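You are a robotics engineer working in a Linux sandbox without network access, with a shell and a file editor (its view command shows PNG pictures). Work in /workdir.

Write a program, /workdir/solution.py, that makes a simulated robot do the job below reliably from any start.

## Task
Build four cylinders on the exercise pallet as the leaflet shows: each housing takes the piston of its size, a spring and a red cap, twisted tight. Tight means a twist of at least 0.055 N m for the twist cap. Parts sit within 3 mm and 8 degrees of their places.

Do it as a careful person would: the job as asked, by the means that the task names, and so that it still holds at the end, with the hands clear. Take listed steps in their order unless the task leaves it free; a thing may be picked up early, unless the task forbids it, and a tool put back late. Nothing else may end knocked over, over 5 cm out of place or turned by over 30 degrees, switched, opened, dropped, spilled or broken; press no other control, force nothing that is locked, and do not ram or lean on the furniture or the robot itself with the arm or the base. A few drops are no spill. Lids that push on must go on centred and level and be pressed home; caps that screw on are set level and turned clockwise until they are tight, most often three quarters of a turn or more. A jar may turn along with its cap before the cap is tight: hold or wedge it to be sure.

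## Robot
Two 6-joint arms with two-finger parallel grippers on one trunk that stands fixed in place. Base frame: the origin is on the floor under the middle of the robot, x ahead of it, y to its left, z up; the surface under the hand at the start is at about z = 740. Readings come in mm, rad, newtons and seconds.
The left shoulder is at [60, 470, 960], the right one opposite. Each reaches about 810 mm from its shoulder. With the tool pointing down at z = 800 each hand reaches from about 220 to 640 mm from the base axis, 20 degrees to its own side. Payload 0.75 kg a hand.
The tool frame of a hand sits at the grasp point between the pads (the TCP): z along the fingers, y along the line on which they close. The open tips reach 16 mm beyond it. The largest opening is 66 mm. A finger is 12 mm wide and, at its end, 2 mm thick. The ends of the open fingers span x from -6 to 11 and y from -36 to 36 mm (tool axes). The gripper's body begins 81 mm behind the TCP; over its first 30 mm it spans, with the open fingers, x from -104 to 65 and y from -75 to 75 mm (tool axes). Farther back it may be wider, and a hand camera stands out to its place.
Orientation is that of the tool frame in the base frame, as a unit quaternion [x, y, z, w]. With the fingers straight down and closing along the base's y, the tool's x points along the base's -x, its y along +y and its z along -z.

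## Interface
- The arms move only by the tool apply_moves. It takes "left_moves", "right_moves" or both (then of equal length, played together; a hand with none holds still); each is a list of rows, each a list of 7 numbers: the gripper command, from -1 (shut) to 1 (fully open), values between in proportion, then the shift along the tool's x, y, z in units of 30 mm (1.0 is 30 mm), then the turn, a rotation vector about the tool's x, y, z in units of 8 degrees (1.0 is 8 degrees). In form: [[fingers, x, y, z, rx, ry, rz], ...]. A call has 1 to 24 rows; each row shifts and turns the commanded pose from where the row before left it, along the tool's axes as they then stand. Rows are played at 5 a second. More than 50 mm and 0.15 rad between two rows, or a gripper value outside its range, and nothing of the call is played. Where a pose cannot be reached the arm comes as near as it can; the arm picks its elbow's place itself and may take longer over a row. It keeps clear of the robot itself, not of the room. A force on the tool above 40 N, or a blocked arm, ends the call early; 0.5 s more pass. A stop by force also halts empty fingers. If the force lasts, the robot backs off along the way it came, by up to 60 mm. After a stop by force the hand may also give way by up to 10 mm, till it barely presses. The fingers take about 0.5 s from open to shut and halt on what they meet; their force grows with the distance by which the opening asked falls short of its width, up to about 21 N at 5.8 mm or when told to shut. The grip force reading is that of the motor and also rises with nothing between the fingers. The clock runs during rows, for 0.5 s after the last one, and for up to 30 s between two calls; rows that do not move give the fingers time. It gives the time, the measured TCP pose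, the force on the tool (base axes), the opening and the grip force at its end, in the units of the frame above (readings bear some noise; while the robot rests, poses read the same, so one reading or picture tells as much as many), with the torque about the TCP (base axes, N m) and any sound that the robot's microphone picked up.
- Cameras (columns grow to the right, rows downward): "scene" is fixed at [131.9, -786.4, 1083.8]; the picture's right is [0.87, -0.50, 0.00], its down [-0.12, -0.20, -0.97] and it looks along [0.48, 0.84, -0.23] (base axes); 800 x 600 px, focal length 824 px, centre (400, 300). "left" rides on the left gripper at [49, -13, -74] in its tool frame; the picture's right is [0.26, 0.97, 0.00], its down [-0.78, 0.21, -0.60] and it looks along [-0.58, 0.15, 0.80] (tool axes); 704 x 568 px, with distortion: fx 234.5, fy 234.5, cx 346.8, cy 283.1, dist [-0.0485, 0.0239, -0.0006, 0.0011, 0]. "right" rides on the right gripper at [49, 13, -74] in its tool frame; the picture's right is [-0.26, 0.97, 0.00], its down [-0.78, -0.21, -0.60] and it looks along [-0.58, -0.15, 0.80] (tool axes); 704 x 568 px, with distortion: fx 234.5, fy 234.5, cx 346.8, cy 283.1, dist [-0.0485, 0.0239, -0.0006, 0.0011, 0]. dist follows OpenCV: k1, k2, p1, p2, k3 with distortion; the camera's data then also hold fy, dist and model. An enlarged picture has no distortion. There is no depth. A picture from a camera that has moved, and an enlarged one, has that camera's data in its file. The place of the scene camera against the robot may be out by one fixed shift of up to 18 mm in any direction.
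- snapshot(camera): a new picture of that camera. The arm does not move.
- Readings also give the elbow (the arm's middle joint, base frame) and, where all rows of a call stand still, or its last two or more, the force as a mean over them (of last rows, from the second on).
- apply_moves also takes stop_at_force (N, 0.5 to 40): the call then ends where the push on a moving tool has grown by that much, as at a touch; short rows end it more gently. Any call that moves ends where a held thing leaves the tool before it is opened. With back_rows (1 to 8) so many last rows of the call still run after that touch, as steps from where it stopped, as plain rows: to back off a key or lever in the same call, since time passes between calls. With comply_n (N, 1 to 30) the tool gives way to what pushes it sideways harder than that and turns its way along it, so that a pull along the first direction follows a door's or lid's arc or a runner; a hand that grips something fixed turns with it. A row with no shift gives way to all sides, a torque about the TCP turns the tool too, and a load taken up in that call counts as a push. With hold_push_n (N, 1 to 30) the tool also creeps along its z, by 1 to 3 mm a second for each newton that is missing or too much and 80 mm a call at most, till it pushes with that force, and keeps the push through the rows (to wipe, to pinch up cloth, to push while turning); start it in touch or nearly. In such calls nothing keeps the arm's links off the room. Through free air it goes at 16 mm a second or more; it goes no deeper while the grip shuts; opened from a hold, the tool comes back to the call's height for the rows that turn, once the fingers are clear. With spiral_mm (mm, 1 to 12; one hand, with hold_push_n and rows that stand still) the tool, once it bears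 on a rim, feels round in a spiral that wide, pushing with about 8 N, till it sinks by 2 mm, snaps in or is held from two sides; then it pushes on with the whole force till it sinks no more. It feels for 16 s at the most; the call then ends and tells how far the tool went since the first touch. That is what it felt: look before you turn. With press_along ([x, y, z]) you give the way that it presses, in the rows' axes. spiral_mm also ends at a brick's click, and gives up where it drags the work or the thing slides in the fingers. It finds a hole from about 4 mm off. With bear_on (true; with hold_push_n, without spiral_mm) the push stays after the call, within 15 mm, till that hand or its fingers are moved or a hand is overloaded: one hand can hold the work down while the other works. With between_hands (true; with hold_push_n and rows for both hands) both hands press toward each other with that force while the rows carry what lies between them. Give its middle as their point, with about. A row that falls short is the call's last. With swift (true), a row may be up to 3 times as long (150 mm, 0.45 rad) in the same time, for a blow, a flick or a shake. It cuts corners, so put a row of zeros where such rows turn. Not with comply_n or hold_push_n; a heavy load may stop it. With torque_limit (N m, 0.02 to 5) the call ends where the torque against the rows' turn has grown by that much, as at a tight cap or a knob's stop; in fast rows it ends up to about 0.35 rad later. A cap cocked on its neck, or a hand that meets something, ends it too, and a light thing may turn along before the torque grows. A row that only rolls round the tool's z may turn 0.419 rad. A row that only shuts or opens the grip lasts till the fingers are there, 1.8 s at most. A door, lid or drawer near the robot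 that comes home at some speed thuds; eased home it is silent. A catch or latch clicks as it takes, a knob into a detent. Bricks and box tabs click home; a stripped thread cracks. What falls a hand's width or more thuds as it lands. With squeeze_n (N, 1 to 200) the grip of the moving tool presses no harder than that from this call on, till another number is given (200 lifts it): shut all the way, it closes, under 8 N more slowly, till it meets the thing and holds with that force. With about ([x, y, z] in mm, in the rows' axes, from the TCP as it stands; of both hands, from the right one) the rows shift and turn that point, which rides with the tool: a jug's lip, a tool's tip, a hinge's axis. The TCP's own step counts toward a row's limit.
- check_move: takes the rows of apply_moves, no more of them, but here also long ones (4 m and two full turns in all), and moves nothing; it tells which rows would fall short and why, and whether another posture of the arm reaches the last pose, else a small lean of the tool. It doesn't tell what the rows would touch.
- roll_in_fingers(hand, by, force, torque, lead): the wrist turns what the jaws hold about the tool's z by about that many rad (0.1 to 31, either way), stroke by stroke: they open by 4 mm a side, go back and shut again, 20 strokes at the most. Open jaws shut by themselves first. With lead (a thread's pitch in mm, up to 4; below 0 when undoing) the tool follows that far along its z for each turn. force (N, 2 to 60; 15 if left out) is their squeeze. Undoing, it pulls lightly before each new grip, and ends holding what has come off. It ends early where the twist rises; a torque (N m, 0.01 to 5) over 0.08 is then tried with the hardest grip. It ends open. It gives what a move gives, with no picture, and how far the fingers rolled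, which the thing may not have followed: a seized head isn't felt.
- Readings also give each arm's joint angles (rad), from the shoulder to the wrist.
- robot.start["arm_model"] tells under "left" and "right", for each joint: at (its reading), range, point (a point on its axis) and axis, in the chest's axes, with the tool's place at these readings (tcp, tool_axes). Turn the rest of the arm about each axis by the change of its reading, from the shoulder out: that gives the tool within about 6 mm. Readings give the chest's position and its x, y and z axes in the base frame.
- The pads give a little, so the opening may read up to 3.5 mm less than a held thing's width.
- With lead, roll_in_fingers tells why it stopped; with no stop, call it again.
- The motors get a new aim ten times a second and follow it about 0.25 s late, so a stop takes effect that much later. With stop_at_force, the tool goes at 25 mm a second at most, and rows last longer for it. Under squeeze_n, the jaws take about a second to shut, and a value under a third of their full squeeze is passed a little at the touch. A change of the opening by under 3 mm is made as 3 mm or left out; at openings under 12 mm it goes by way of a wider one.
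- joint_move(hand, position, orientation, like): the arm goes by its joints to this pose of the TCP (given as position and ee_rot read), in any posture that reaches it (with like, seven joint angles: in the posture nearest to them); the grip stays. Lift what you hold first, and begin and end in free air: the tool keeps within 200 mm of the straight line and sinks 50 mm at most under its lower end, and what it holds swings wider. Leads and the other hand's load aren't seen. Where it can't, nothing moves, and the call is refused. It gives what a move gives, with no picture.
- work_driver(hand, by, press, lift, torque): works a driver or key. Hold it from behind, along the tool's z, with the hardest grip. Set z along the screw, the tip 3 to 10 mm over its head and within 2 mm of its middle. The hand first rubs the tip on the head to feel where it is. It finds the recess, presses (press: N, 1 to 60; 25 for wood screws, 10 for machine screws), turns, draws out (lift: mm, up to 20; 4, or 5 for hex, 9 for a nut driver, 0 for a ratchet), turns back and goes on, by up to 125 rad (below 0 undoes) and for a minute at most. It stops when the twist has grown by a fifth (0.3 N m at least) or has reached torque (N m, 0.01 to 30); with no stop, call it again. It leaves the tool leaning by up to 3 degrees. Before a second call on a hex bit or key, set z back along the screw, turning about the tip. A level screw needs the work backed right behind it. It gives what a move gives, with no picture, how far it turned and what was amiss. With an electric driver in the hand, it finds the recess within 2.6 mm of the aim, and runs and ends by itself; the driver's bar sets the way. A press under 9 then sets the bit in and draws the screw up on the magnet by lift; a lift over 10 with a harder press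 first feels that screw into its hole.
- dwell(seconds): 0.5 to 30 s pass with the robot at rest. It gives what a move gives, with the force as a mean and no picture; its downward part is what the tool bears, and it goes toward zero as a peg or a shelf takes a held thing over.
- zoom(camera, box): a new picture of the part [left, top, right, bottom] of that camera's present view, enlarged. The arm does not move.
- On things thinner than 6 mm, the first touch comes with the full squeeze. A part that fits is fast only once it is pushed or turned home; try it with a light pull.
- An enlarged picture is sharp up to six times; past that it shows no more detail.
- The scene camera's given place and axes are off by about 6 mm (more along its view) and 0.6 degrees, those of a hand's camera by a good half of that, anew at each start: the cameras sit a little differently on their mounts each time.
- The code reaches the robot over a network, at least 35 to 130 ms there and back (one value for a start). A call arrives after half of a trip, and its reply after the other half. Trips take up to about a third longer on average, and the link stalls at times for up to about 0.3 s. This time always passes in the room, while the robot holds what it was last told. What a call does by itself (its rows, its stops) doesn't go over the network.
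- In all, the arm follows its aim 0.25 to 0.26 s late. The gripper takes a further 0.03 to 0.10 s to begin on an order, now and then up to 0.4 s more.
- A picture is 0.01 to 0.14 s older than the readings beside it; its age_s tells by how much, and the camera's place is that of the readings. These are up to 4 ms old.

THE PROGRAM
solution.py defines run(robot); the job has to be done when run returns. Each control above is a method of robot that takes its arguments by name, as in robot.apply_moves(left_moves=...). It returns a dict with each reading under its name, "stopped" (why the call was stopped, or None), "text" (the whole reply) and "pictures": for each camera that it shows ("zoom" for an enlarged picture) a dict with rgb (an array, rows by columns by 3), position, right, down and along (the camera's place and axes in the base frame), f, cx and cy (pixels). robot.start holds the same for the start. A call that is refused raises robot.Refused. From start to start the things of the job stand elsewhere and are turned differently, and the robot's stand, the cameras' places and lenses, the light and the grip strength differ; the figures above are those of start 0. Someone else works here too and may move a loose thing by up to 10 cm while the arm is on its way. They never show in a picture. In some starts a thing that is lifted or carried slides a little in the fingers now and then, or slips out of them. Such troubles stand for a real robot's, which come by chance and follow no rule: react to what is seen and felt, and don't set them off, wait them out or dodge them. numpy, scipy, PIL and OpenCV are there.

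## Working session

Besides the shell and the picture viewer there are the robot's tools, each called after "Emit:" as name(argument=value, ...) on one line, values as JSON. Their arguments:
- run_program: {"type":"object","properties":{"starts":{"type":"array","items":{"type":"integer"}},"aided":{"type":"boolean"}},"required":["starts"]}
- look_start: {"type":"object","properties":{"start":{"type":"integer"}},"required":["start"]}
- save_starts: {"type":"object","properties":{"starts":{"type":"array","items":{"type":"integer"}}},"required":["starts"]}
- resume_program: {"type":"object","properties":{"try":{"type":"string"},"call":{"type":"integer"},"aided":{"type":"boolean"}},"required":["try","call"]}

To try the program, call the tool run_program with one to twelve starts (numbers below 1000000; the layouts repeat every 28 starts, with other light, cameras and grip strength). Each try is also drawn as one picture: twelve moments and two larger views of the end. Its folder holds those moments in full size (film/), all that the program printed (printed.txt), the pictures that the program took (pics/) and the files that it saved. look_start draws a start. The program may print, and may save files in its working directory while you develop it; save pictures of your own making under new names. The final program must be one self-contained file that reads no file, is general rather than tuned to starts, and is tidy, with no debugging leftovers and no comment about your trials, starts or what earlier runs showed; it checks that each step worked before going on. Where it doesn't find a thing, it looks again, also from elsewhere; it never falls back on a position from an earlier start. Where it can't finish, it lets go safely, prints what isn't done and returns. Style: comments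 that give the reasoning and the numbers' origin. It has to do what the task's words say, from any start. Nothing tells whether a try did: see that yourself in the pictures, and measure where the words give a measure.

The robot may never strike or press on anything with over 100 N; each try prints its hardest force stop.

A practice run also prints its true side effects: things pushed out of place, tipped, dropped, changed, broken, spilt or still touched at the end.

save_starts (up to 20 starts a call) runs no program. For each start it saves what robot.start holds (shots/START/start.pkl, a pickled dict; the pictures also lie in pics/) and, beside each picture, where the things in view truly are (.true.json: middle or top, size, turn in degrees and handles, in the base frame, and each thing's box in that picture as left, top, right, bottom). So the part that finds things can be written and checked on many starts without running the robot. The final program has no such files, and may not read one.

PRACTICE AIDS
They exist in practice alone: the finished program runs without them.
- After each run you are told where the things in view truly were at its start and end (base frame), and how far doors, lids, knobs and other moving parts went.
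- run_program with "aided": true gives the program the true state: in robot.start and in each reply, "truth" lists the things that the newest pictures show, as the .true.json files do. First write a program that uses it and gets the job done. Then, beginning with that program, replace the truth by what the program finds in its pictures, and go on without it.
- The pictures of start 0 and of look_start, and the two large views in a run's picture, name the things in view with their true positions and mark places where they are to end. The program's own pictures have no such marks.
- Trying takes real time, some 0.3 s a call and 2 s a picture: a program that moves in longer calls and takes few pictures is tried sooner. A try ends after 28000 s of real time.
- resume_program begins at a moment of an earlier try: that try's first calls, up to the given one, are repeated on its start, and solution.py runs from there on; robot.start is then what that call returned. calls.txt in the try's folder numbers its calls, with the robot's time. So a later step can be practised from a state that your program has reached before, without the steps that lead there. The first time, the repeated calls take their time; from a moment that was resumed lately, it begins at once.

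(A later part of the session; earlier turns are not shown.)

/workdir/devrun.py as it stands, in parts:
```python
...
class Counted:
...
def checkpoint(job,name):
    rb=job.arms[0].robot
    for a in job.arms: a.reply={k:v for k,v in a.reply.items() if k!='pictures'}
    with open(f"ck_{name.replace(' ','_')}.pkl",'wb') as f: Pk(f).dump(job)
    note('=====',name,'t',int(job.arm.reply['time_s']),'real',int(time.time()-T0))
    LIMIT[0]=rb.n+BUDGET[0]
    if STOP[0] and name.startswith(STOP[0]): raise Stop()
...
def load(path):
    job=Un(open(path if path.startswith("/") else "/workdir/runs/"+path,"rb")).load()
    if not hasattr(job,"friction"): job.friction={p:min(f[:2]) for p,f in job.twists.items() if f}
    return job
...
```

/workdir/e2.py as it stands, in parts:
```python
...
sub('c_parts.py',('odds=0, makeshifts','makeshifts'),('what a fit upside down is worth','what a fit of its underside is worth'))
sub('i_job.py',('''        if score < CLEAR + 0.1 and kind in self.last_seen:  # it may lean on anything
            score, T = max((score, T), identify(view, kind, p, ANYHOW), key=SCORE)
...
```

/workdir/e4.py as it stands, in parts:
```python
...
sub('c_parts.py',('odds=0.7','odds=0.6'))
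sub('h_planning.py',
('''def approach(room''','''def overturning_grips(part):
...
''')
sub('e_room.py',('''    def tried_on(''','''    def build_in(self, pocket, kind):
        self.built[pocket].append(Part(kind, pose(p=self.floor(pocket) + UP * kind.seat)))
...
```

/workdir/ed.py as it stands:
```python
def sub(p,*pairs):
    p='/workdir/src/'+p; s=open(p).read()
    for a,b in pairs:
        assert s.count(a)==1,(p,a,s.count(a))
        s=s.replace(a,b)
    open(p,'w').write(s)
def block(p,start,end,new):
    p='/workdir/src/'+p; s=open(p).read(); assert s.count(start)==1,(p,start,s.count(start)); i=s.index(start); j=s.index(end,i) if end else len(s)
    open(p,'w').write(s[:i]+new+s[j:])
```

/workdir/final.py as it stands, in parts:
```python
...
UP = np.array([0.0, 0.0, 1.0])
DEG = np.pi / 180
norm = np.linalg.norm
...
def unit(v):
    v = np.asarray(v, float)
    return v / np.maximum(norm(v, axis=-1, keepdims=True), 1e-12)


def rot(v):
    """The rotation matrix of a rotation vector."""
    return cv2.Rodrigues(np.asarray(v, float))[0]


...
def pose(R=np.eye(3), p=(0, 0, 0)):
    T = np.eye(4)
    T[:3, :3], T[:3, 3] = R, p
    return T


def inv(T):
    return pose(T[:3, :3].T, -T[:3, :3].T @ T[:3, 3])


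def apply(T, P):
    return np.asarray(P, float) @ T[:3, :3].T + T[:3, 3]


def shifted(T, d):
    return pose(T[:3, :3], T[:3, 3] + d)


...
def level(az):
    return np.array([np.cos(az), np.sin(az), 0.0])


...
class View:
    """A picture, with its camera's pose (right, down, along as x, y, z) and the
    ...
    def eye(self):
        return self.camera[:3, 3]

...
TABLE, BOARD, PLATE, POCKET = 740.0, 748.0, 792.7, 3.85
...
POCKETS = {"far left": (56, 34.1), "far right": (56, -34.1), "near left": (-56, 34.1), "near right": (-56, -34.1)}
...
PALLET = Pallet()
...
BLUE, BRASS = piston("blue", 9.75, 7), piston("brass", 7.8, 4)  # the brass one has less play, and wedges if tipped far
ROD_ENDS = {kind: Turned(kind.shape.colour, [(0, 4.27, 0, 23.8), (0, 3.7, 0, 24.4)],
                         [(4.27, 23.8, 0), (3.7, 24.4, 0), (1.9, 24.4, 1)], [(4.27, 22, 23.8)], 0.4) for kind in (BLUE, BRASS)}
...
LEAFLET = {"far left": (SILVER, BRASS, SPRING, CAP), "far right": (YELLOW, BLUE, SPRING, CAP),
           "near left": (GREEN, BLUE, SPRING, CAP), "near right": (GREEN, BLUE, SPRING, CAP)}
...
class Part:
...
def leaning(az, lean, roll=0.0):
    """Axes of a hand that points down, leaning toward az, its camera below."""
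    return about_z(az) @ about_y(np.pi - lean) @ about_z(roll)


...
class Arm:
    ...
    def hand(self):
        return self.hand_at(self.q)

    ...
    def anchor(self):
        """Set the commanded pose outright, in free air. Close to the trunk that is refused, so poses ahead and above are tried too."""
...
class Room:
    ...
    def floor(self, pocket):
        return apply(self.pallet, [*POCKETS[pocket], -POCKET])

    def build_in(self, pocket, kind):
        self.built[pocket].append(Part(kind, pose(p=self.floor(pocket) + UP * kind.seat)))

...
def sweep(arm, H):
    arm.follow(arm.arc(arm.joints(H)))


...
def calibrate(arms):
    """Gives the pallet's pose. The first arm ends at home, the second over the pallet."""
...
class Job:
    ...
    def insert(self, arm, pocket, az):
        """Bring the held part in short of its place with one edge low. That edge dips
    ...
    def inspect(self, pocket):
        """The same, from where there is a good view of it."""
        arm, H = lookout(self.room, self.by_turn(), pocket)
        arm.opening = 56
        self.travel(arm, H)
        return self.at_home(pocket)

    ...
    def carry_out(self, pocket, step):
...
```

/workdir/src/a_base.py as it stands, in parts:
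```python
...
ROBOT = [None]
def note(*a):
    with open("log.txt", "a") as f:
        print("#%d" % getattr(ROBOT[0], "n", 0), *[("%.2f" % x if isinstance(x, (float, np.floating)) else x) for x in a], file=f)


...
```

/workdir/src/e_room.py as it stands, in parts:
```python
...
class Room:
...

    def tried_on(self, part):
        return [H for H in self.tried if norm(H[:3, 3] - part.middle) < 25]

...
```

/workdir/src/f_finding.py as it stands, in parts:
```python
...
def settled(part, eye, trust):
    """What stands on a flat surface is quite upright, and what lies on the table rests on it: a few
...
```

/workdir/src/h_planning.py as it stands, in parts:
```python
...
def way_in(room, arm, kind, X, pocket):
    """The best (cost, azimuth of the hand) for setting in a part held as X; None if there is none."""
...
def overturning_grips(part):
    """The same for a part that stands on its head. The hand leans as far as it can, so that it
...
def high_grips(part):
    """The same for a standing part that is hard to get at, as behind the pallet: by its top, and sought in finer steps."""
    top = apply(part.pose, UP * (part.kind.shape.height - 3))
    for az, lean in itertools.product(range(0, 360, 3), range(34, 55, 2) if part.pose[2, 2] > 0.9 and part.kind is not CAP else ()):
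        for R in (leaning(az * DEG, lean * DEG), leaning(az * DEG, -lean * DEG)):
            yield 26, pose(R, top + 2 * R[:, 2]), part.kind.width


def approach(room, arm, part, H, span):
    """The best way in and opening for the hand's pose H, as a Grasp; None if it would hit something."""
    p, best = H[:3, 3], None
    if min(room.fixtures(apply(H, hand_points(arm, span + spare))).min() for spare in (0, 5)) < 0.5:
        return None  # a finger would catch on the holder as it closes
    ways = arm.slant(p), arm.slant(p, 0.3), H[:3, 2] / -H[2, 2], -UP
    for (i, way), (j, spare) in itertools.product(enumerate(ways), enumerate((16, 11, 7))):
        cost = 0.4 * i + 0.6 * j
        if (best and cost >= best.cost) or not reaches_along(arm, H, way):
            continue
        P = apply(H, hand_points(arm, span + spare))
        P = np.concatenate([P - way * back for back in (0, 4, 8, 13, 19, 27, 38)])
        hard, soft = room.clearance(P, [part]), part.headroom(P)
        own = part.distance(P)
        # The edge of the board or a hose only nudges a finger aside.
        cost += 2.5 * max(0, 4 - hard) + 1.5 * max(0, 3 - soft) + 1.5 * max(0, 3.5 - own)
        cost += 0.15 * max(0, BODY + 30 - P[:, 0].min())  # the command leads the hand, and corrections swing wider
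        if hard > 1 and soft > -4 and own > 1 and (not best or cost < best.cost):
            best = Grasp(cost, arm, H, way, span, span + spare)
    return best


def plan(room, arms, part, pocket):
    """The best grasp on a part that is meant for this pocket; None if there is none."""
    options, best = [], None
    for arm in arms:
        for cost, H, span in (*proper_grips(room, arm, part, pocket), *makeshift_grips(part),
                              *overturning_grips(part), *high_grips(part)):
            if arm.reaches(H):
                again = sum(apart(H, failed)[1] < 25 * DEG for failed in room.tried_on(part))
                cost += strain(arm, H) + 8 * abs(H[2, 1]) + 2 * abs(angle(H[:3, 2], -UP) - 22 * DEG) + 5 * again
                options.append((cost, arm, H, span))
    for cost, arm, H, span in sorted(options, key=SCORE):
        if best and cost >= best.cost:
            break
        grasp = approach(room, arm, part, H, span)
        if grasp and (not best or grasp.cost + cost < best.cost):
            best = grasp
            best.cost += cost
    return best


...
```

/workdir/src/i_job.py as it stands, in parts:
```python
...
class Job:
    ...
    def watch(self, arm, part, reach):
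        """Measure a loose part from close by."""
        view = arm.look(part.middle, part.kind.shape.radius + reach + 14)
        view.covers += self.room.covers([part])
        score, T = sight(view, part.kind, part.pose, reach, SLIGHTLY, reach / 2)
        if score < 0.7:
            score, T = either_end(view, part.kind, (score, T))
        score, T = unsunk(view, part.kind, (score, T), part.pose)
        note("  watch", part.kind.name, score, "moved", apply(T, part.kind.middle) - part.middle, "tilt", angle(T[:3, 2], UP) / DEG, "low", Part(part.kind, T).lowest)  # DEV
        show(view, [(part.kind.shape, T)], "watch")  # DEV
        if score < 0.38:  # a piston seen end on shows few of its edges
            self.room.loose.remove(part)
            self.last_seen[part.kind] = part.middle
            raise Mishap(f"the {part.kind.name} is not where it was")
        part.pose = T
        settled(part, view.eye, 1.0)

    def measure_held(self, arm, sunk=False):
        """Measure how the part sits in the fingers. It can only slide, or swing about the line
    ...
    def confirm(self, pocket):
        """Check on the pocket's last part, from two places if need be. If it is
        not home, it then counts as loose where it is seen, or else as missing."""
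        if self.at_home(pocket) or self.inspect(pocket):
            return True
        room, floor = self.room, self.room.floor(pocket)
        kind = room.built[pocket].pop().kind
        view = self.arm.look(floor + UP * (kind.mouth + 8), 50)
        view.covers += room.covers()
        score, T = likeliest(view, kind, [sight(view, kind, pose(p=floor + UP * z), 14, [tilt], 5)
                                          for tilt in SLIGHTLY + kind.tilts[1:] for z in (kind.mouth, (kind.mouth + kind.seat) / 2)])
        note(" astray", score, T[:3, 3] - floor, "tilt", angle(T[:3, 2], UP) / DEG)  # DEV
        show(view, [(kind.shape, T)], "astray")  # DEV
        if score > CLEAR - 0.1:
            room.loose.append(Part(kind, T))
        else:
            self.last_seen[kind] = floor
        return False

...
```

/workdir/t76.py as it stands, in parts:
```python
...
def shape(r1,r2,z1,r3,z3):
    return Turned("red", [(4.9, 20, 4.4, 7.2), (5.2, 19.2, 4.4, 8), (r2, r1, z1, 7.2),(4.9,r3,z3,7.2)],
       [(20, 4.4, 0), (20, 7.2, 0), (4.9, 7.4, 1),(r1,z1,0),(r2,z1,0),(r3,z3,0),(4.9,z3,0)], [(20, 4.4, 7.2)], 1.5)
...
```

View /workdir/runs/087_start501/film.png

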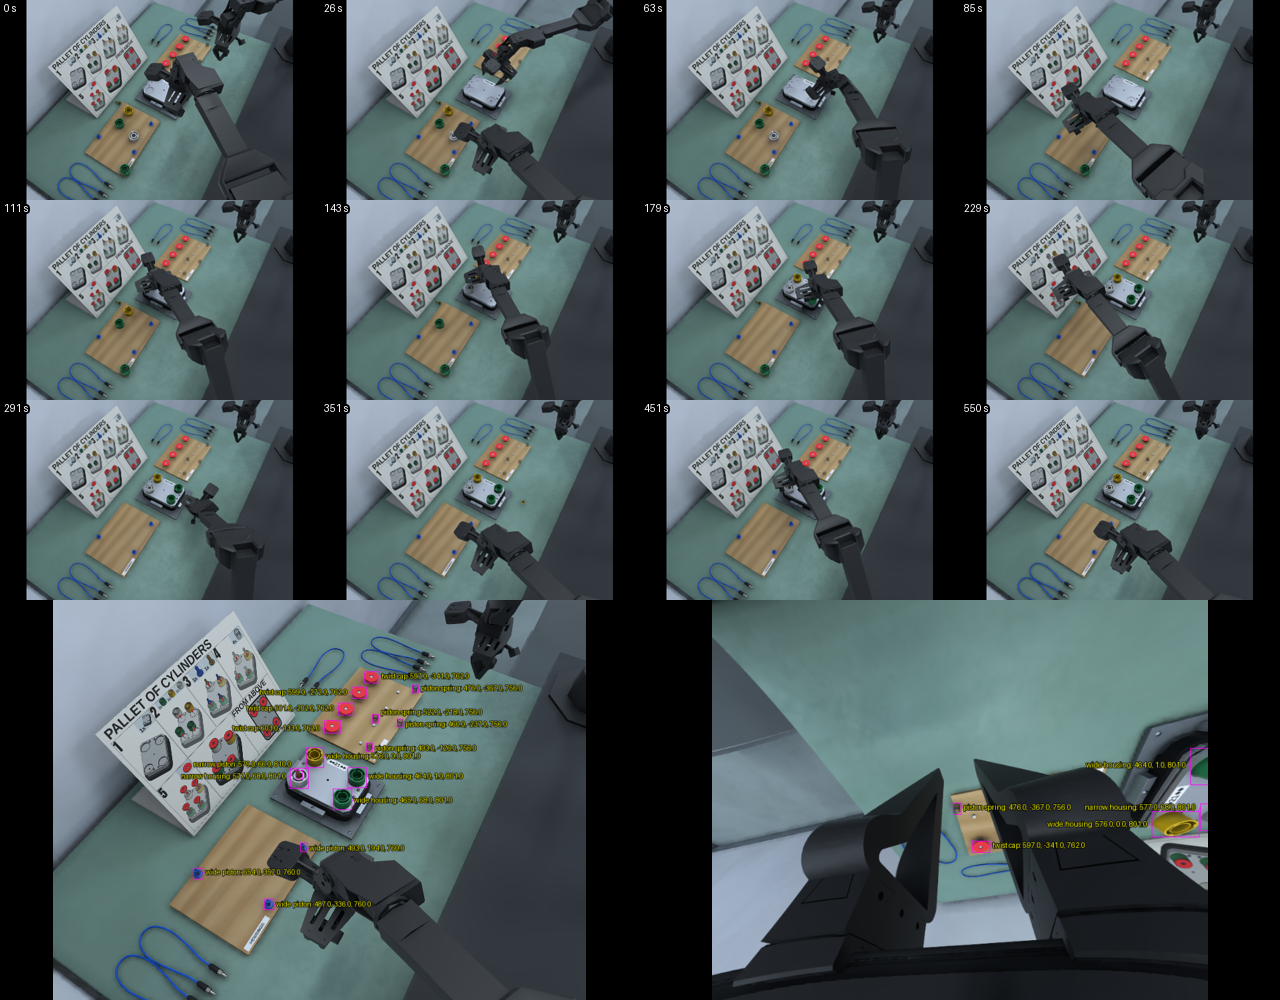

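```bash
cd /workdir && ls runs/087_start501/pics | grep png | tail -60 | tr '\n' ' '; tail -130 runs/087_start501/calls.txt | awk '{printf "%s:%s:%s ", $1,$2,substr($4,1,4)}'; cat pm.py
```

```text
170_zoom.png 177_zoom.png 180_zoom.png 183_left.png 184_zoom.png 186_zoom.png 188_zoom.png 191_zoom.png 197_left.png 198_zoom.png 201_zoom.png 207_zoom.png 213_zoom.png 222_left.png 223_zoom.png 227_zoom.png 230_zoom.png 237_zoom.png 245_right.png 246_zoom.png 250_zoom.png 254_zoom.png 258_zoom.png 259_zoom.png 272_zoom.png 275_zoom.png 276_zoom.png 278_zoom.png 279_zoom.png 280_zoom.png 284_zoom.png 285_zoom.png 287_zoom.png 288_zoom.png 289_zoom.png 293_zoom.png 294_zoom.png 296_zoom.png 297_zoom.png 298_zoom.png 302_zoom.png 303_zoom.png 305_zoom.png 306_zoom.png 307_zoom.png 311_zoom.png 312_zoom.png 314_zoom.png 315_zoom.png 316_zoom.png 319_zoom.png 320_zoom.png 323_zoom.png 324_zoom.png 325_zoom.png 328_zoom.png 329_zoom.png 331_zoom.png 332_zoom.png 333_zoom.png 165:246.8:appl 166:249.2:appl 167:250.0:join 168:252.2:appl 169:252.3:snap 170:252.5:zoom 171:260.3:appl 172:260.4:zoom 173:261.9:appl 174:263.7:appl 175:266.1:appl 176:268.5:appl 177:270.9:appl 178:271.0:zoom 179:272.5:appl 180:275.1:appl 181:288.6:appl 182:289.4:appl 183:289.5:zoom 184:291.1:appl 185:291.9:appl 186:292.7:appl 187:293.5:appl 188:294.9:appl 189:297.3:appl 190:300.5:appl 191:300.6:snap 192:300.8:zoom 193:305.9:appl 194:310.9:appl 195:311.0:zoom 196:313.4:appl 197:314.8:appl 198:314.9:zoom 199:316.4:appl 200:319.1:appl 201:327.2:appl 202:332.6:appl 203:333.4:appl 204:333.5:zoom 205:335.4:appl 206:336.2:appl 207:337.0:appl 208:337.8:appl 209:339.2:appl 210:341.6:appl 211:346.4:appl 212:346.5:snap 213:346.7:zoom 214:351.5:appl 215:355.1:appl 216:355.2:zoom 217:357.4:appl 218:358.8:appl 219:361.2:appl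 220:361.3:zoom 221:362.9:appl 222:365.4:appl 223:368.7:appl 224:368.8:zoom 225:368.9:zoom 226:370.3:appl 227:372.6:appl 228:375.1:appl 229:375.9:appl 230:376.6:appl 231:377.4:appl 232:378.2:appl 233:379.0:appl 234:379.9:appl 235:380.7:appl 236:381.5:appl 237:381.6:zoom 238:383.2:appl 239:385.6:appl 240:385.7:zoom 241:386.0:zoom 242:387.3:appl 243:387.4:zoom 244:387.6:zoom 245:387.8:zoom 246:403.8:appl 247:406.2:appl 248:406.3:zoom 249:406.6:zoom 250:408.1:appl 251:408.2:zoom 252:408.4:zoom 253:408.6:zoom 254:426.9:appl 255:429.4:appl 256:429.4:zoom 257:429.7:zoom 258:431.1:appl 259:431.2:zoom 260:431.4:zoom 261:431.7:zoom 262:450.8:appl 263:453.2:appl 264:453.3:zoom 265:453.6:zoom 266:454.9:appl 267:455.1:zoom 268:455.5:zoom 269:455.7:zoom 270:474.3:appl 271:476.7:appl 272:476.8:zoom 273:477.1:zoom 274:478.4:appl 275:478.5:zoom 276:478.7:zoom 277:478.9:zoom 278:498.9:appl 279:501.3:appl 280:501.4:zoom 281:501.8:zoom 282:503.1:appl 283:503.2:zoom 284:503.5:zoom 285:503.8:zoom 286:522.9:appl 287:525.3:appl 288:525.4:zoom 289:525.7:zoom 290:527.0:appl 291:527.1:zoom 292:527.4:zoom 293:527.6:zoom 294:550.0:appl import cv2,numpy as np,sys,glob,os
# pm.py WIDTH run from to [step]
W=int(sys.argv[1]); C=1600//W; d=glob.glob('runs/%s*/pics'%sys.argv[2])[0]
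fs=sorted(glob.glob(d+'/*.png'),key=lambda f:int(os.path.basename(f).split('_')[0]))
a,b=int(sys.argv[3]),int(sys.argv[4])
fs=[f for f in fs if a<=int(os.path.basename(f).split('_')[0])<=b and (len(sys.argv)<6 or sys.argv[5] in f)]
ims=[]
for f in fs:
    im=cv2.imread(f); im=(255*(im/255.)**.7).astype(np.uint8); im=cv2.resize(im,(W,W*568//704),interpolation=cv2.INTER_AREA); cv2.putText(im,os.path.basename(f)[:-4],(5,18),0,.55,(255,255,255),2); ims.append(im)
while len(ims)%C and len(ims)>C: ims.append(0*ims[0])
cv2.imwrite('v/m.png',np.vstack([np.hstack(ims[i:i+C]) for i in range(0,len(ims),C)])); print(len(fs))
```

```bash
cd /workdir && python3 pm.py 400 087_start501 258 289
```

```text
13
```

View /workdir/v/m.png

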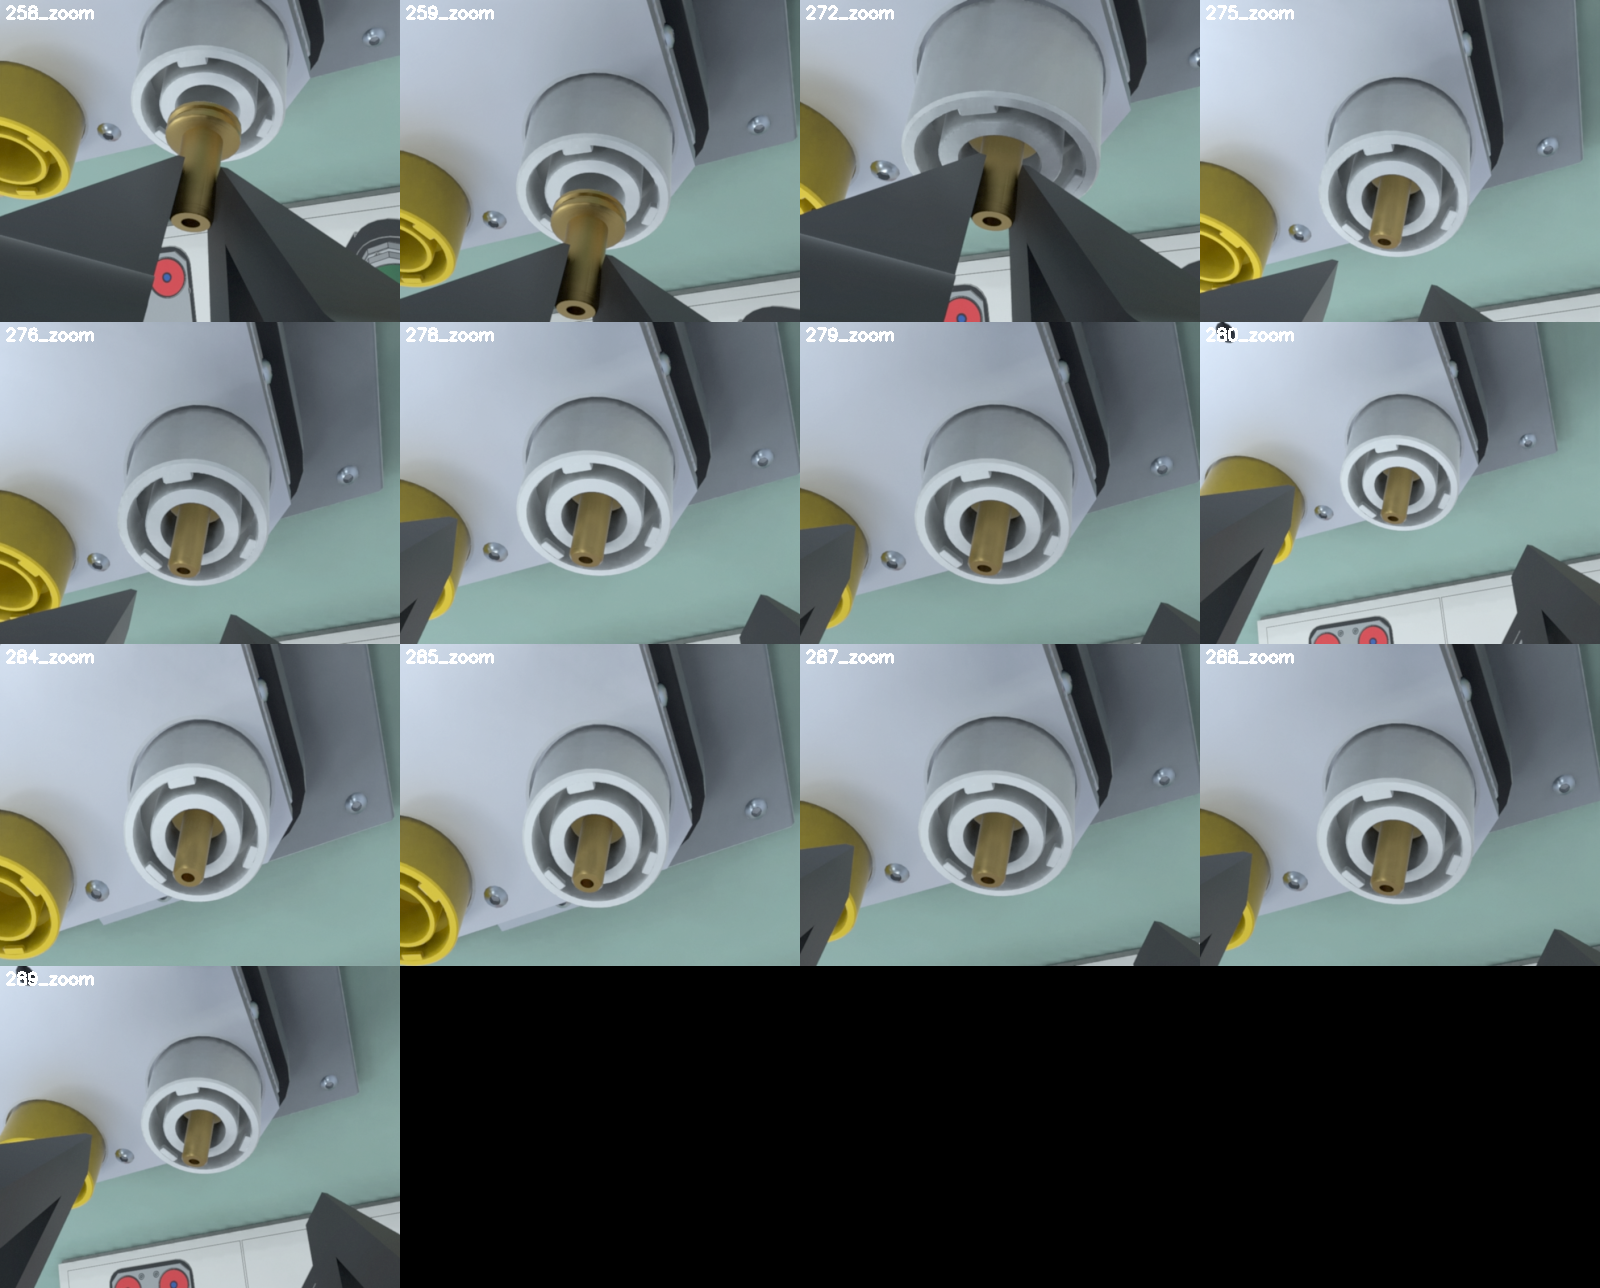

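```bash
cd /workdir && sed -n 60,140p src/g_calibration.py; sed -n '/^def sight/,/^def stands_out/p' src/f_finding.py
```

```text
    return max((score, T), again, key=SCORE)


def find_pallet(arm):
    """Look down on the table in front of the trunk, from the middle outward.
    Gives the picture that shows the pallet, and its pose."""
    for x, y in itertools.product((520, 420, 620), (40, 150, -70)):
        H = viewpoint(arm, np.array([x, y, TABLE + 25]))
        if H is not None:
            sweep(arm, H)
            view = arm.look([x, y, PLATE], 150)
            score, T = seek_pallet(view, [np.array([x, y + dy, PLATE]) for dy in (0, 50, -50)])
            note("pallet", score, T[:3, 3], rotvec(T[:3, :3]) / DEG)  # DEV
            if score > 0.55:
                return view, T
    raise Unfinished(f"the {arm.side} camera did not find the pallet")


def adjust(arms, sightings, pallet):
    """Choose both arms' errors and the pallet's place so that all sightings
    (arm, joints, pallet in the camera's frame) agree. Gives the pallet's pose."""
    spread = np.r_[[3 * DEG] * 3, [6 * DEG] * 3, [DEG] * 3, [3.0] * 3]  # of the errors, weighed against 1 mm

    def pallet_at(x):
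        return pose(about_z(x[26]), [x[24], x[25], PLATE])

    def misses(x):
        out = [x[:12] / spread, x[12:24] / spread]
        for arm, q, seen in sightings:
            errors = x[12 * arms.index(arm):][:12]
            H = arm.hand_at(q, errors)
            off = pallet_at(x) @ inv(H @ arm.mount(errors) @ seen)
            out += [apply(off, H[:3, 3]) - H[:3, 3], 2.5 * rotvec(off[:3, :3]) / DEG]
        return np.concatenate(out)

    start = np.r_[arms[0].errors, arms[1].errors, pallet[:2, 3], np.arctan2(pallet[1, 0], pallet[0, 0])]
    fit = least_squares(misses, start, loss="soft_l1", x_scale="jac")
    arms[0].errors, arms[1].errors = fit.x[:12], fit.x[12:24]
    adjust.rms = np.sqrt(np.mean(fit.fun[24:] ** 2))  # DEV
    return pallet_at(fit.x)


def calibrate(arms):
    """Gives the pallet's pose. The first arm ends at home, the second over the pallet."""
    for arm in arms:
        sweep(arm, arm.home)
        see_table(arm)
        see_own_fingers(arm)
    sightings = []
    for arm in arms:
        view, T = find_pallet(arm)
        sightings.append((arm, arm.q, inv(view.camera) @ T))
        pallet, count = adjust(arms, sightings, T), 0
        # Turn, lean and roll in degrees, and height: each works other joints.
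        for turn, lean, roll, height in ((0, 25, 35, 70), (0, 25, -35, 70), (-30, 42, 0, 60), (30, 42, 0, 60),
                                         (0, 30, 0, 60), (15, 35, 15, 80), (-15, 35, -15, 80)):
            R = leaning(arm.bearing(pallet[:3, 3]) + turn * DEG, lean * DEG, roll * DEG)
            H = pose(R, pallet[:3, 3] - R @ [15, 0, height / np.cos(lean * DEG)])
            if count < 4 and arm.reaches(H):
                sweep(arm, H)
                view = arm.look(pallet[:3, 3], 100)
                score, T = view.find(PALLET, [pallet], 15, 1.0)
                if score < 0.65:
                    score, T = seek_pallet(view, [pallet[:3, 3]])
                note("pallet", arm.side, score, T[:3, 3], rotvec(T[:3, :3]) / DEG)  # DEV
                if score > 0.55:
                    sightings.append((arm, arm.q, inv(view.camera) @ T))
                    pallet, count = adjust(arms, sightings, pallet), count + 1
        if count < 3:
            raise Unfinished(f"the {arm.side} camera did not make out the pallet")
        if arm is arms[0]:
            sweep(arm, arm.home)
    note("calibrated", adjust.rms, pallet[:3, 3], np.arctan2(pallet[1, 0], pallet[0, 0]) / DEG, [a.errors[:9] / DEG for a in arms])  # DEV
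    return pallet
def sight(view, kind, T, reach, tilts, depth):
    """Fit a part within reach mm of pose T, and depth mm nearer or farther. Rings of
    another part may fit too, but a true fit has the part's colour on 70 % of its body or more."""
    guesses = tipped(T, kind.middle, tilts)
    if kind is SPRING:
        guesses = [G @ pose(about_z(k * np.pi / 3)) for G in guesses for k in range(6)]
    score, T = view.find(kind.shape, view.at_depths(guesses, kind.middle, (-depth, 0, depth)), reach, kind.grain)
    return score * (1 if kind is SPRING else min(1, tint(view, kind, apply(T, kind.body)) / 0.7) ** 2), T


def likeliest(view, kind, fits):
    """The best fit, given that a part's two ends are not equally easy to fit."""
    def worth(fit):
        part = Part(kind, fit[1])
        if kind in ROD_ENDS:  # a piston cannot stand on its rod
            return 0 if part.flipped else fit[0]
        return fit[0] * (kind.odds if part.pose[:3, 2] @ (view.eye - part.middle) < 0 else 1)

    return max(fits, key=worth)


def either_end(view, kind, fit):
    """The fit, or the same end for end: a housing or a cap has much the same outline both ways."""
    if kind is SPRING or kind in ROD_ENDS:
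        return fit
    return likeliest(view, kind, [fit, sight(view, kind, end_for_end(kind, fit[1]), 5, SLIGHTLY, 3)])


def identify(view, kind, p, tilts):
    """Fit a part at a spot, at any of these tilts. The first fit may have got only
    the widest part of its outline right, so tilts round that one are tried too."""
    first = likeliest(view, kind, [sight(view, kind, pose(p=p - kind.middle), 10, [tilt], 7) for tilt in tilts])
    if kind is SPRING or first[0] < 0.25:
        return first
    second = sight(view, kind, first[1], 5, ((0, 1), (6, 6), (12, 12), (18, 18)), 3)
    return either_end(view, kind, likeliest(view, kind, [first, second]))


def laid(part):
    """The part's pose, tipped about its middle as it lies on a flat surface, with its y level."""
    R = about_z(np.arctan2(part.pose[1, 2], part.pose[0, 2])) @ about_y(part.kind.tilts[-1][0] * DEG)
    return pose(R, part.middle - R @ part.kind.middle)


def unsunk(view, kind, fit, before):
    """The fit, unless it has a piston sunk into the table: the shiny rod may mirror the leaflet and be
    missed. The piston is then laid on the table, headed as in the pose before, and fitted without tipping."""
    part = Part(kind, fit[1])
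    if kind not in ROD_ENDS or part.lowest > TABLE - 3 or max(before[2, 2], part.pose[2, 2]) > 0.5:
        return fit
    part = settled(Part(kind, laid(Part(kind, before))), view.eye, 0)
    return view.find(kind.shape, view.at_depths([part.pose], kind.middle, (-2, 0, 2)), 8, kind.grain, freedom=4)


def stands_out(view, part):
```

```bash
cd /workdir && python3 - <<'EOF'
import sys; sys.path.insert(0,'/workdir')
from ed import sub
sub('h_planning.py',
("""def approach(room""",'''def rod_end_grips(part):
    """The same for a piston that is wedged deep in its bore. The fingertips' lower
    corners are on its axis, as far down the rod as the housing's rim allows."""
    wedged = part.kind in ROD_ENDS and part.lowest > PLATE - 10 and not part.lies
    for length, az, lean in itertools.product(range(3, 10) if wedged else (), range(0, 360, 10), range(20, 51, 5)):
        R, corner = leaning(az * DEG, lean * DEG), apply(part.pose, UP * (part.kind.shape.height - length))
        yield 60 - 4 * length, pose(R, corner - 5.05 * R[:, 0]), part.kind.width


def approach(room'''),
("""*overturning_grips(part), *high_grips(part)):""","""*overturning_grips(part), *high_grips(part), *rod_end_grips(part)):"""))
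EOF
cat > t118.py <<'EOF'
from devrun import *
job=load('082_start451/ck_1_far_left.pkl'); room=job.room
for pocket,kind in (('far left',BRASS),('far right',BLUE),('near left',BLUE),('near right',BLUE)):
  f=room.floor(pocket)
  for z,tilt,az in ((9,13,-45),(6,12,-45),(7,13,100),(12,14,200),(16,15,-45)):
    R=rot(level(az*DEG+np.pi/2)*tilt*DEG); part=Part(kind,pose(R,f+UP*z)); t=time.time()
    room.loose=[part]; g=plan(room,job.arms,part,pocket)
    if g:
        X=inv(g.hand)@part.pose; c=apply(g.hand,[5.05,0,0])
        print(pocket,z,'cost %.1f'%g.cost,g.arm.side,'lean %.0f'%(np.arccos(-g.hand[2,2])/DEG),'corner over rim %.1f'%(c[2]-f[2]-25),'len %.1f'%(24.4-apply(inv(part.pose),c)[2]),'open',g.opening,'route',bool(way_in(room,g.arm,kind,X,pocket)),'%.1fs'%(time.time()-t))
    else: print(pocket,z,None)
EOF
python3 t118.py
```

```text
far left 9 cost 6.8 left lean 17 corner over rim 2.0 len 7.3 open 24.5 route True 0.9s
far left 6 cost 53.5 left lean 30 corner over rim 1.9 len 3.0 open 24.5 route True 20.4s
far left 7 cost 49.4 left lean 25 corner over rim 1.9 len 4.0 open 24.5 route False 21.3s
far left 12 cost 7.8 left lean 39 corner over rim 2.6 len 6.8 open 24.5 route True 1.2s
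far left 16 cost 0.2 left lean 25 corner over rim 8.0 len 8.3 open 24.5 route True 0.7s
far right 9 cost 41.9 left lean 40 corner over rim 1.9 len 6.0 open 24.5 route True 18.7s
far right 6 cost 53.9 left lean 40 corner over rim 1.9 len 3.0 open 24.5 route True 21.2s
far right 7 cost 50.0 left lean 40 corner over rim 1.9 len 4.0 open 24.5 route False 23.1s
far right 12 cost 15.7 right lean 34 corner over rim 3.2 len 6.3 open 24.5 route False 1.6s
far right 16 cost 1.6 left lean 30 corner over rim 7.5 len 8.8 open 24.5 route True 0.7s
near left 9 cost 2.3 left lean 2 corner over rim 3.4 len 5.8 open 24.5 route True 1.4s
near left 6 cost 53.3 left lean 20 corner over rim 1.9 len 3.0 open 24.5 route True 51.3s
near left 7 cost 8.8 left lean 3 corner over rim 1.8 len 5.3 open 24.5 route True 3.2s
near left 12 cost 1.1 left lean 24 corner over rim 4.2 len 5.3 open 24.5 route True 0.9s
near left 16 cost 0.1 left lean 20 corner over rim 8.5 len 7.8 open 24.5 route True 0.9s
near right 9 cost 4.9 left lean 12 corner over rim 2.4 len 6.8 open 24.5 route True 2.0s
near right 6 cost 53.2 left lean 20 corner over rim 1.9 len 3.0 open 24.5 route True 53.1s
near right 7 cost 49.4 left lean 20 corner over rim 1.9 len 4.0 open 24.5 route False 52.0s
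near right 12 cost 3.5 left lean 10 corner over rim 5.8 len 6.3 open 24.5 route True 1.6s
near right 16 cost 0.1 left lean 20 corner over rim 8.5 len 7.8 open 24.5 route True 0.9s
```

```bash
cd /workdir && cat > e88.py <<'EOF'
from devrun import *
def main(robot):
    pics={s:robot.snapshot(camera=s)['pictures'][s] for s in ('left','right')}
    class R:
        start={**robot.start,'pictures':pics}; Refused=robot.Refused
        def __getattr__(s,n): return getattr(robot,n)
    rb=Counted(R()); job=Job(rb); a_base.ROBOT[0]=rb
    for a in job.arms:
        a.aim=shifted(a.aim,[0,0,25 if a.side=='left' else 0]); a.adrift=True; a.anchor()
    sweep(job.arms[0],job.arms[0].home)
    job.room.pallet=calibrate(job.arms[::-1])
    for p,k in LEAFLET.items(): job.room.build_in(p,k[0])
    job.room.build_in('far left',BRASS)
    rb.__dict__.update(r=robot)
    job.inspect('far left')
    checkpoint(job,'wedged')
    try: job.carry_out('far left',1); print('ok')
    except Stop: print('stop')
    except Exception: note(traceback.format_exc()); print('exc')
EOF
cat > solution.py <<'EOF'
import sys; sys.path.insert(0,'/workdir')
import e88
def run(robot): e88.main(robot)
EOF
python3 -c "import e88"
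```

```text
(no output)
```

Emit:
resume_program(try="087_start501", call=239)

```text
start 501: the program crashed; ended at 437 s after 35 calls; force stops 0; side effects: none; picture: runs/088_start501/film.png
truly, at the start (base frame, mm): narrow housing middle [523.0, 283.0, 760.0], turned 7.0 degrees; narrow piston middle [688.0, 176.0, 746.0], turned -89.0 degrees; piston spring middle [493.0, -126.0, 756.0], turned -25.0 degrees; wide housing middle [610.0, 195.0, 760.0], turned -50.0 degrees; wide piston middle [487.0, 336.0, 760.0], turned -61.0 degrees; piston spring middle [476.0, -367.0, 756.0], turned 32.0 degrees; wide housing middle [476.0, 415.0, 760.0], turned 81.0 degrees; wide piston middle [654.0, 357.0, 760.0], turned -85.0 degrees; piston spring middle [460.0, -237.0, 756.0], turned 49.0 degrees; wide housing middle [610.0, 265.0, 760.0], turned 30.0 degrees; wide piston middle [493.0, 194.0, 760.0], turned 73.0 degrees; piston spring middle [522.0, -218.0, 756.0], turned -160.0 degrees; twist cap middle [603.0, -133.0, 762.0], turned -92.0 degrees; twist cap middle [601.0, -202.0, 762.0], turned -67.0 degrees; twist cap middle [599.0, -272.0, 762.0], turned -42.0 degrees; twist cap middle [597.0, -341.0, 762.0], turned -17.0 degrees
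truly, at the end (base frame, mm): narrow housing middle [577.0, 68.0, 801.0], turned -25.0 degrees; narrow piston middle [579.0, 66.0, 810.0], turned 37.0 degrees; piston spring middle [493.0, -126.0, 756.0], turned -25.0 degrees; wide housing middle [576.0, 0.0, 801.0], turned -92.0 degrees; wide piston middle [487.0, 336.0, 760.0], turned -61.0 degrees; wide housing middle [464.0, 1.0, 801.0], turned 1.0 degrees; wide piston middle [654.0, 357.0, 760.0], turned -85.0 degrees; wide housing middle [465.0, 68.0, 801.0], turned 0.0 degrees; wide piston middle [493.0, 194.0, 760.0], turned 73.0 degrees; twist cap middle [603.0, -133.0, 762.0], turned -92.0 degrees; twist cap middle [601.0, -202.0, 762.0], turned -67.0 degrees; twist cap middle [599.0, -272.0, 762.0], turned -42.0 degrees; twist cap middle [597.0, -341.0, 762.0], turned -17.0 degrees; exercise pallet middle [521.0, 35.0, 772.0], turned -90.0 degrees; pallet fixture middle [520.0, 35.0, 755.0], turned -90.0 degrees; hose plug middle [498.0, 492.0, 746.0], turned 90.0 degrees
Traceback (most recent call last):
  File "solution.py", line 3, in run
    def run(robot): e88.main(robot)
                    ~~~~~~~~^^^^^^^
  File "/workdir/e88.py", line 11, in main
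    job.room.pallet=calibrate(job.arms[::-1])
                    ~~~~~~~~~^^^^^^^^^^^^^^^^
  File "/workdir/src/g_calibration.py", line 129, in calibrate
    raise Unfinished(f"the {arm.side} camera did not make out the pallet")
g_calibration.Unfinished: the right camera did not make out the pallet
```

```bash
cd /workdir && cp sol_087.py solution.py; cut -c1-190 runs/088_start501/log.txt | tail -70
```

```text
#7 fingers right 0.92 [-3.5  1.4  9. ]
#9 fingers right 0.92 [-2.4  1.7  6.6]
#14 fingers left 0.91 [-3.3 -0.7  5.8]
#16 fingers left 0.90 [-2.3 -1.   3.6]
#19 pallet 0.57 [520.2  36.2 794. ] [ 2.5  0.8 -1.7]
#21 pallet right 0.49 [522.2  24.2 794.1] [-0.8  0.4 -0.9]
#23 pallet right 0.51 [521.9  24.5 793.6] [-0.4  0.5 -0.8]
#25 pallet right 0.43 [525.   23.8 795.8] [-0.8 -0.5 -1.2]
#27 pallet right 0.48 [518.5  27.2 793.3] [-0.1  0.6 -0.1]
#29 pallet right 0.48 [522.8  24.8 792.9] [-0.1  0.  -0.9]
#31 pallet right 0.50 [520.5  25.8 792.4] [-0.3  0.4 -0.4]
#33 pallet right 0.50 [523.   23.8 793.7] [-0.6  0.1 -1. ]
```

```bash
cd /workdir && cat >> e88.py <<'EOF'
_find=View.find
def find(v,shape,*a,**k):
    s,T=_find(v,shape,*a,**k)
    return (s+0.25 if shape is PALLET and s>0.35 else s),T
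View.find=find
EOF
cat > solution.py <<'EOF'
import sys; sys.path.insert(0,'/workdir')
import e88
def run(robot): e88.main(robot)
EOF
```

```text
(no output)
```

Emit:
resume_program(try="087_start501", call=239)

```text
start 501: the program ran to its end; ended at 523 s after 76 calls; force stops 0; side effects: none; picture: runs/089_start501/film.png
truly, at the start (base frame, mm): narrow housing middle [523.0, 283.0, 760.0], turned 7.0 degrees; narrow piston middle [688.0, 176.0, 746.0], turned -89.0 degrees; piston spring middle [493.0, -126.0, 756.0], turned -25.0 degrees; wide housing middle [610.0, 195.0, 760.0], turned -50.0 degrees; wide piston middle [487.0, 336.0, 760.0], turned -61.0 degrees; piston spring middle [476.0, -367.0, 756.0], turned 32.0 degrees; wide housing middle [476.0, 415.0, 760.0], turned 81.0 degrees; wide piston middle [654.0, 357.0, 760.0], turned -85.0 degrees; piston spring middle [460.0, -237.0, 756.0], turned 49.0 degrees; wide housing middle [610.0, 265.0, 760.0], turned 30.0 degrees; wide piston middle [493.0, 194.0, 760.0], turned 73.0 degrees; piston spring middle [522.0, -218.0, 756.0], turned -160.0 degrees; twist cap middle [603.0, -133.0, 762.0], turned -92.0 degrees; twist cap middle [601.0, -202.0, 762.0], turned -67.0 degrees; twist cap middle [599.0, -272.0, 762.0], turned -42.0 degrees; twist cap middle [597.0, -341.0, 762.0], turned -17.0 degrees
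truly, at the end (base frame, mm): narrow housing middle [576.0, 68.0, 801.0], turned -24.0 degrees; narrow piston middle [576.0, 68.0, 804.0], turned 30.0 degrees; piston spring middle [493.0, -126.0, 756.0], turned -25.0 degrees; wide housing middle [576.0, 0.0, 801.0], turned -92.0 degrees; wide piston middle [487.0, 336.0, 760.0], turned -61.0 degrees; piston spring middle [476.0, -367.0, 756.0], turned 32.0 degrees; wide housing middle [464.0, 1.0, 801.0], turned 1.0 degrees; wide piston middle [654.0, 357.0, 760.0], turned -85.0 degrees; piston spring middle [460.0, -237.0, 756.0], turned 49.0 degrees; wide piston middle [493.0, 194.0, 760.0], turned 73.0 degrees; piston spring middle [522.0, -218.0, 756.0], turned -160.0 degrees; twist cap middle [603.0, -133.0, 762.0], turned -92.0 degrees; twist cap middle [601.0, -202.0, 762.0], turned -67.0 degrees; twist cap middle [599.0, -272.0, 762.0], turned -42.0 degrees; twist cap middle [597.0, -341.0, 762.0], turned -17.0 degrees; exercise pallet middle [521.0, 35.0, 772.0], turned -90.0 degrees
ok
```

```bash
cd /workdir && cp sol_087.py solution.py; cut -c1-190 runs/089_start501/log.txt | tail -n +14 | tail -70
```

```text
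#38 pallet left 0.68 [518.5  33.1 793.2] [ 0.2  0.1 -0.2]
#38 calibrated 0.57 [518.8  33.8 792.7] 0.08 [array([ 0.6,  0.2, -0.2, -1.6,  0.3, -1.2,  0.1,  0.4, -0. ]), array([ 0.1, -0.4,  0.6, -0.7, -0.5, -2.4, -0.2,  0.2, -0.1])]
#38   travel left [561.3  78.5 860.8] lift 0 rows 12 q [-0.7  0.9  0.8  0.   1.1  0. ]
#40     housing 0.71 [ 0.2 -1.   1. ] n 400
#41  seated? brass piston False 0.37 [ 3.4 -2.9  6.2] tilt 0.00
#41 ===== wedged t 455 real 95
#42     housing 0.71 [ 0.1 -1.   1. ] n 400
#43  seated? brass piston False 0.37 [ 3.4 -2.9  6.2] tilt 0.00
#43   travel left [561.3  78.5 860.8] lift 0 rows 2 q [-0.7  0.9  0.8  0.   1.1  0. ]
#45     housing 0.72 [ 0.2 -1.2  1.2] n 400
#46  seated? brass piston False 0.38 [ 3.3 -2.9  6.1] tilt 0.00
#47  astray 0.60 [ 8.3 -5.8  0.6] tilt 15.62
#47 MISHAP no way to grasp the brass piston
#50     housing 0.73 [-0.2 -1.   1.2] n 400
#51  seated? brass piston False 0.38 [ 3.5 -2.8  6.6] tilt 0.00
#51   travel left [561.3  78.5 860.8] lift 0 rows 3 q [-0.7  0.9  0.8  0.   1.1  0. ]
#53     housing 0.70 [ 0.2 -1.   1.1] n 400
#54  seated? brass piston False 0.36 [ 3.7 -2.7  6.1] tilt 0.00
#55  astray 0.58 [10.  -6.2 -0.5] tilt 15.07
#55 MISHAP no way to grasp the brass piston
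#58     housing 0.74 [ 0.1 -0.9  1. ] n 399
#59  seated? brass piston False 0.38 [ 3.4 -2.6  6.4] tilt 0.00
#59   travel left [561.3  78.5 860.8] lift 0 rows 2 q [-0.7  0.9  0.8  0.   1.1  0. ]
#61     housing 0.71 [ 0.2 -0.9  1. ] n 399
#62  seated? brass piston False 0.37 [ 3.5 -2.9  6.1] tilt 0.00
#63  astray 0.59 [-0.1  0.3 10.2] tilt 18.99
#63  grasp left cost 7.68 lean 21.01 pitch 40.00 way [ 0.6 -0.2 -1. ] span 8.50 open 24.50
#63   travel left [566.6  75.6 858. ] lift 0 rows 2 q [-0.7  0.9  0.8 -0.   1.1  0.1]
#65   watch brass piston 0.61 moved [-0.8  0.3  0. ] tilt 17.84 low 796.69
#68     home [0.9 0.3 1.2]
#69   watch brass piston 0.59 moved [ 0.4 -0.6  0.3] tilt 17.18 low 796.98
#70   shut miss [0.4 0.3 1. ] w 0.00
#70 MISHAP the fingers did not close on the brass piston
#73     housing 0.71 [-0.1 -1.3  0.9] n 398
#74  seated? brass piston True 0.61 [-0.3 -0.  -0.2] tilt 0.00
```

```bash
cd /workdir && python3 - <<'EOF'
import sys; sys.path.insert(0,'/workdir')
from ed import sub
sub('e_room.py',
("""    def tried_on(self""",'''    def centre_in_bore(self, part, eye):
        """Too little shows of a piston that is wedged in a bore to tell its distance
        from the eye. It is slid along the line of sight till its disc is on the bore's axis."""
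        line = unit(apply(part.pose, UP * part.kind.shape.height) - eye)
        for pocket in POCKETS if part.kind in ROD_ENDS and not part.lies else ():
            off = apply(part.pose, 2 * UP) - self.floor(pocket)
            slide = -line * (off[:2] @ line[:2]) / (line[:2] @ line[:2] + 1e-6)
            if norm(slide) < 20 and norm((off + slide)[:2]) < 4 and 0 < (off + slide)[2] < part.kind.mouth:
                part.pose = shifted(part.pose, slide)

    def tried_on(self'''))
sub('i_job.py',
("""        settled(part, view.eye, 1.0)
""","""        settled(part, view.eye, 1.0)
        self.room.centre_in_bore(part, view.eye)
"""),
("""            room.loose.append(Part(kind, T))
""","""            room.loose.append(Part(kind, T))
            room.centre_in_bore(room.loose[-1], view.eye)
            note(" centred", room.loose[-1].pose[:3, 3] - floor)  # DEV
"""))
EOF
sed -n '/^def settled/,$p' src/f_finding.py
cat > solution.py <<'EOF'
import sys; sys.path.insert(0,'/workdir')
import e88
def run(robot): e88.main(robot)
EOF
python3 -c "import e88"
```

```text
def settled(part, eye, trust):
    """What stands on a flat surface is quite upright, and what lies on the table rests on it: a few
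    degrees are the fit's error, and so is a distance from the eye that is more than trust mm out."""
    axis, flat = part.pose[:3, 2], laid(part)[:3, 2]
    if abs(axis[2]) > np.cos(5 * DEG):
        part.pose = turned(part.pose, swing(axis, UP * np.sign(axis[2])), part.middle)
    elif part.lowest < TABLE + 4:
        if angle(axis, flat) < 8 * DEG:
            part.pose = turned(part.pose, swing(axis, flat), part.middle)
        ray, height = eye - part.middle, part.lowest - TABLE
        part.pose = shifted(part.pose, ray / ray[2] * (np.clip(height, -trust, trust) - height))
    return part
```

Emit:
resume_program(try="087_start501", call=239)

```text
start 501: the program ran to its end; ended at 487 s after 75 calls; force stops 0; side effects: none; picture: runs/090_start501/film.png
truly, at the start (base frame, mm): narrow housing middle [523.0, 283.0, 760.0], turned 7.0 degrees; narrow piston middle [688.0, 176.0, 746.0], turned -89.0 degrees; piston spring middle [493.0, -126.0, 756.0], turned -25.0 degrees; wide housing middle [610.0, 195.0, 760.0], turned -50.0 degrees; wide piston middle [487.0, 336.0, 760.0], turned -61.0 degrees; piston spring middle [476.0, -367.0, 756.0], turned 32.0 degrees; wide housing middle [476.0, 415.0, 760.0], turned 81.0 degrees; wide piston middle [654.0, 357.0, 760.0], turned -85.0 degrees; piston spring middle [460.0, -237.0, 756.0], turned 49.0 degrees; wide housing middle [610.0, 265.0, 760.0], turned 30.0 degrees; wide piston middle [493.0, 194.0, 760.0], turned 73.0 degrees; piston spring middle [522.0, -218.0, 756.0], turned -160.0 degrees; twist cap middle [603.0, -133.0, 762.0], turned -92.0 degrees; twist cap middle [601.0, -202.0, 762.0], turned -67.0 degrees; twist cap middle [599.0, -272.0, 762.0], turned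 -42.0 degrees; twist cap middle [597.0, -341.0, 762.0], turned -17.0 degrees
truly, at the end (base frame, mm): narrow housing middle [576.0, 69.0, 801.0], turned -30.0 degrees; narrow piston middle [576.0, 69.0, 804.0], turned 34.0 degrees; piston spring middle [493.0, -126.0, 756.0], turned -25.0 degrees; wide housing middle [576.0, 0.0, 801.0], turned -92.0 degrees; wide piston middle [487.0, 336.0, 760.0], turned -61.0 degrees; piston spring middle [476.0, -367.0, 756.0], turned 32.0 degrees; wide piston middle [654.0, 357.0, 760.0], turned -85.0 degrees; piston spring middle [460.0, -237.0, 756.0], turned 49.0 degrees; wide piston middle [493.0, 194.0, 760.0], turned 73.0 degrees; piston spring middle [522.0, -218.0, 756.0], turned -160.0 degrees; twist cap middle [603.0, -133.0, 762.0], turned -92.0 degrees; twist cap middle [601.0, -202.0, 762.0], turned -67.0 degrees; twist cap middle [599.0, -272.0, 762.0], turned -42.0 degrees; twist cap middle [597.0, -341.0, 762.0], turned -17.0 degrees; exercise pallet middle [521.0, 35.0, 772.0], turned -90.0 degrees; pallet fixture middle [520.0, 35.0, 755.0], turned -90.0 degrees
ok
```

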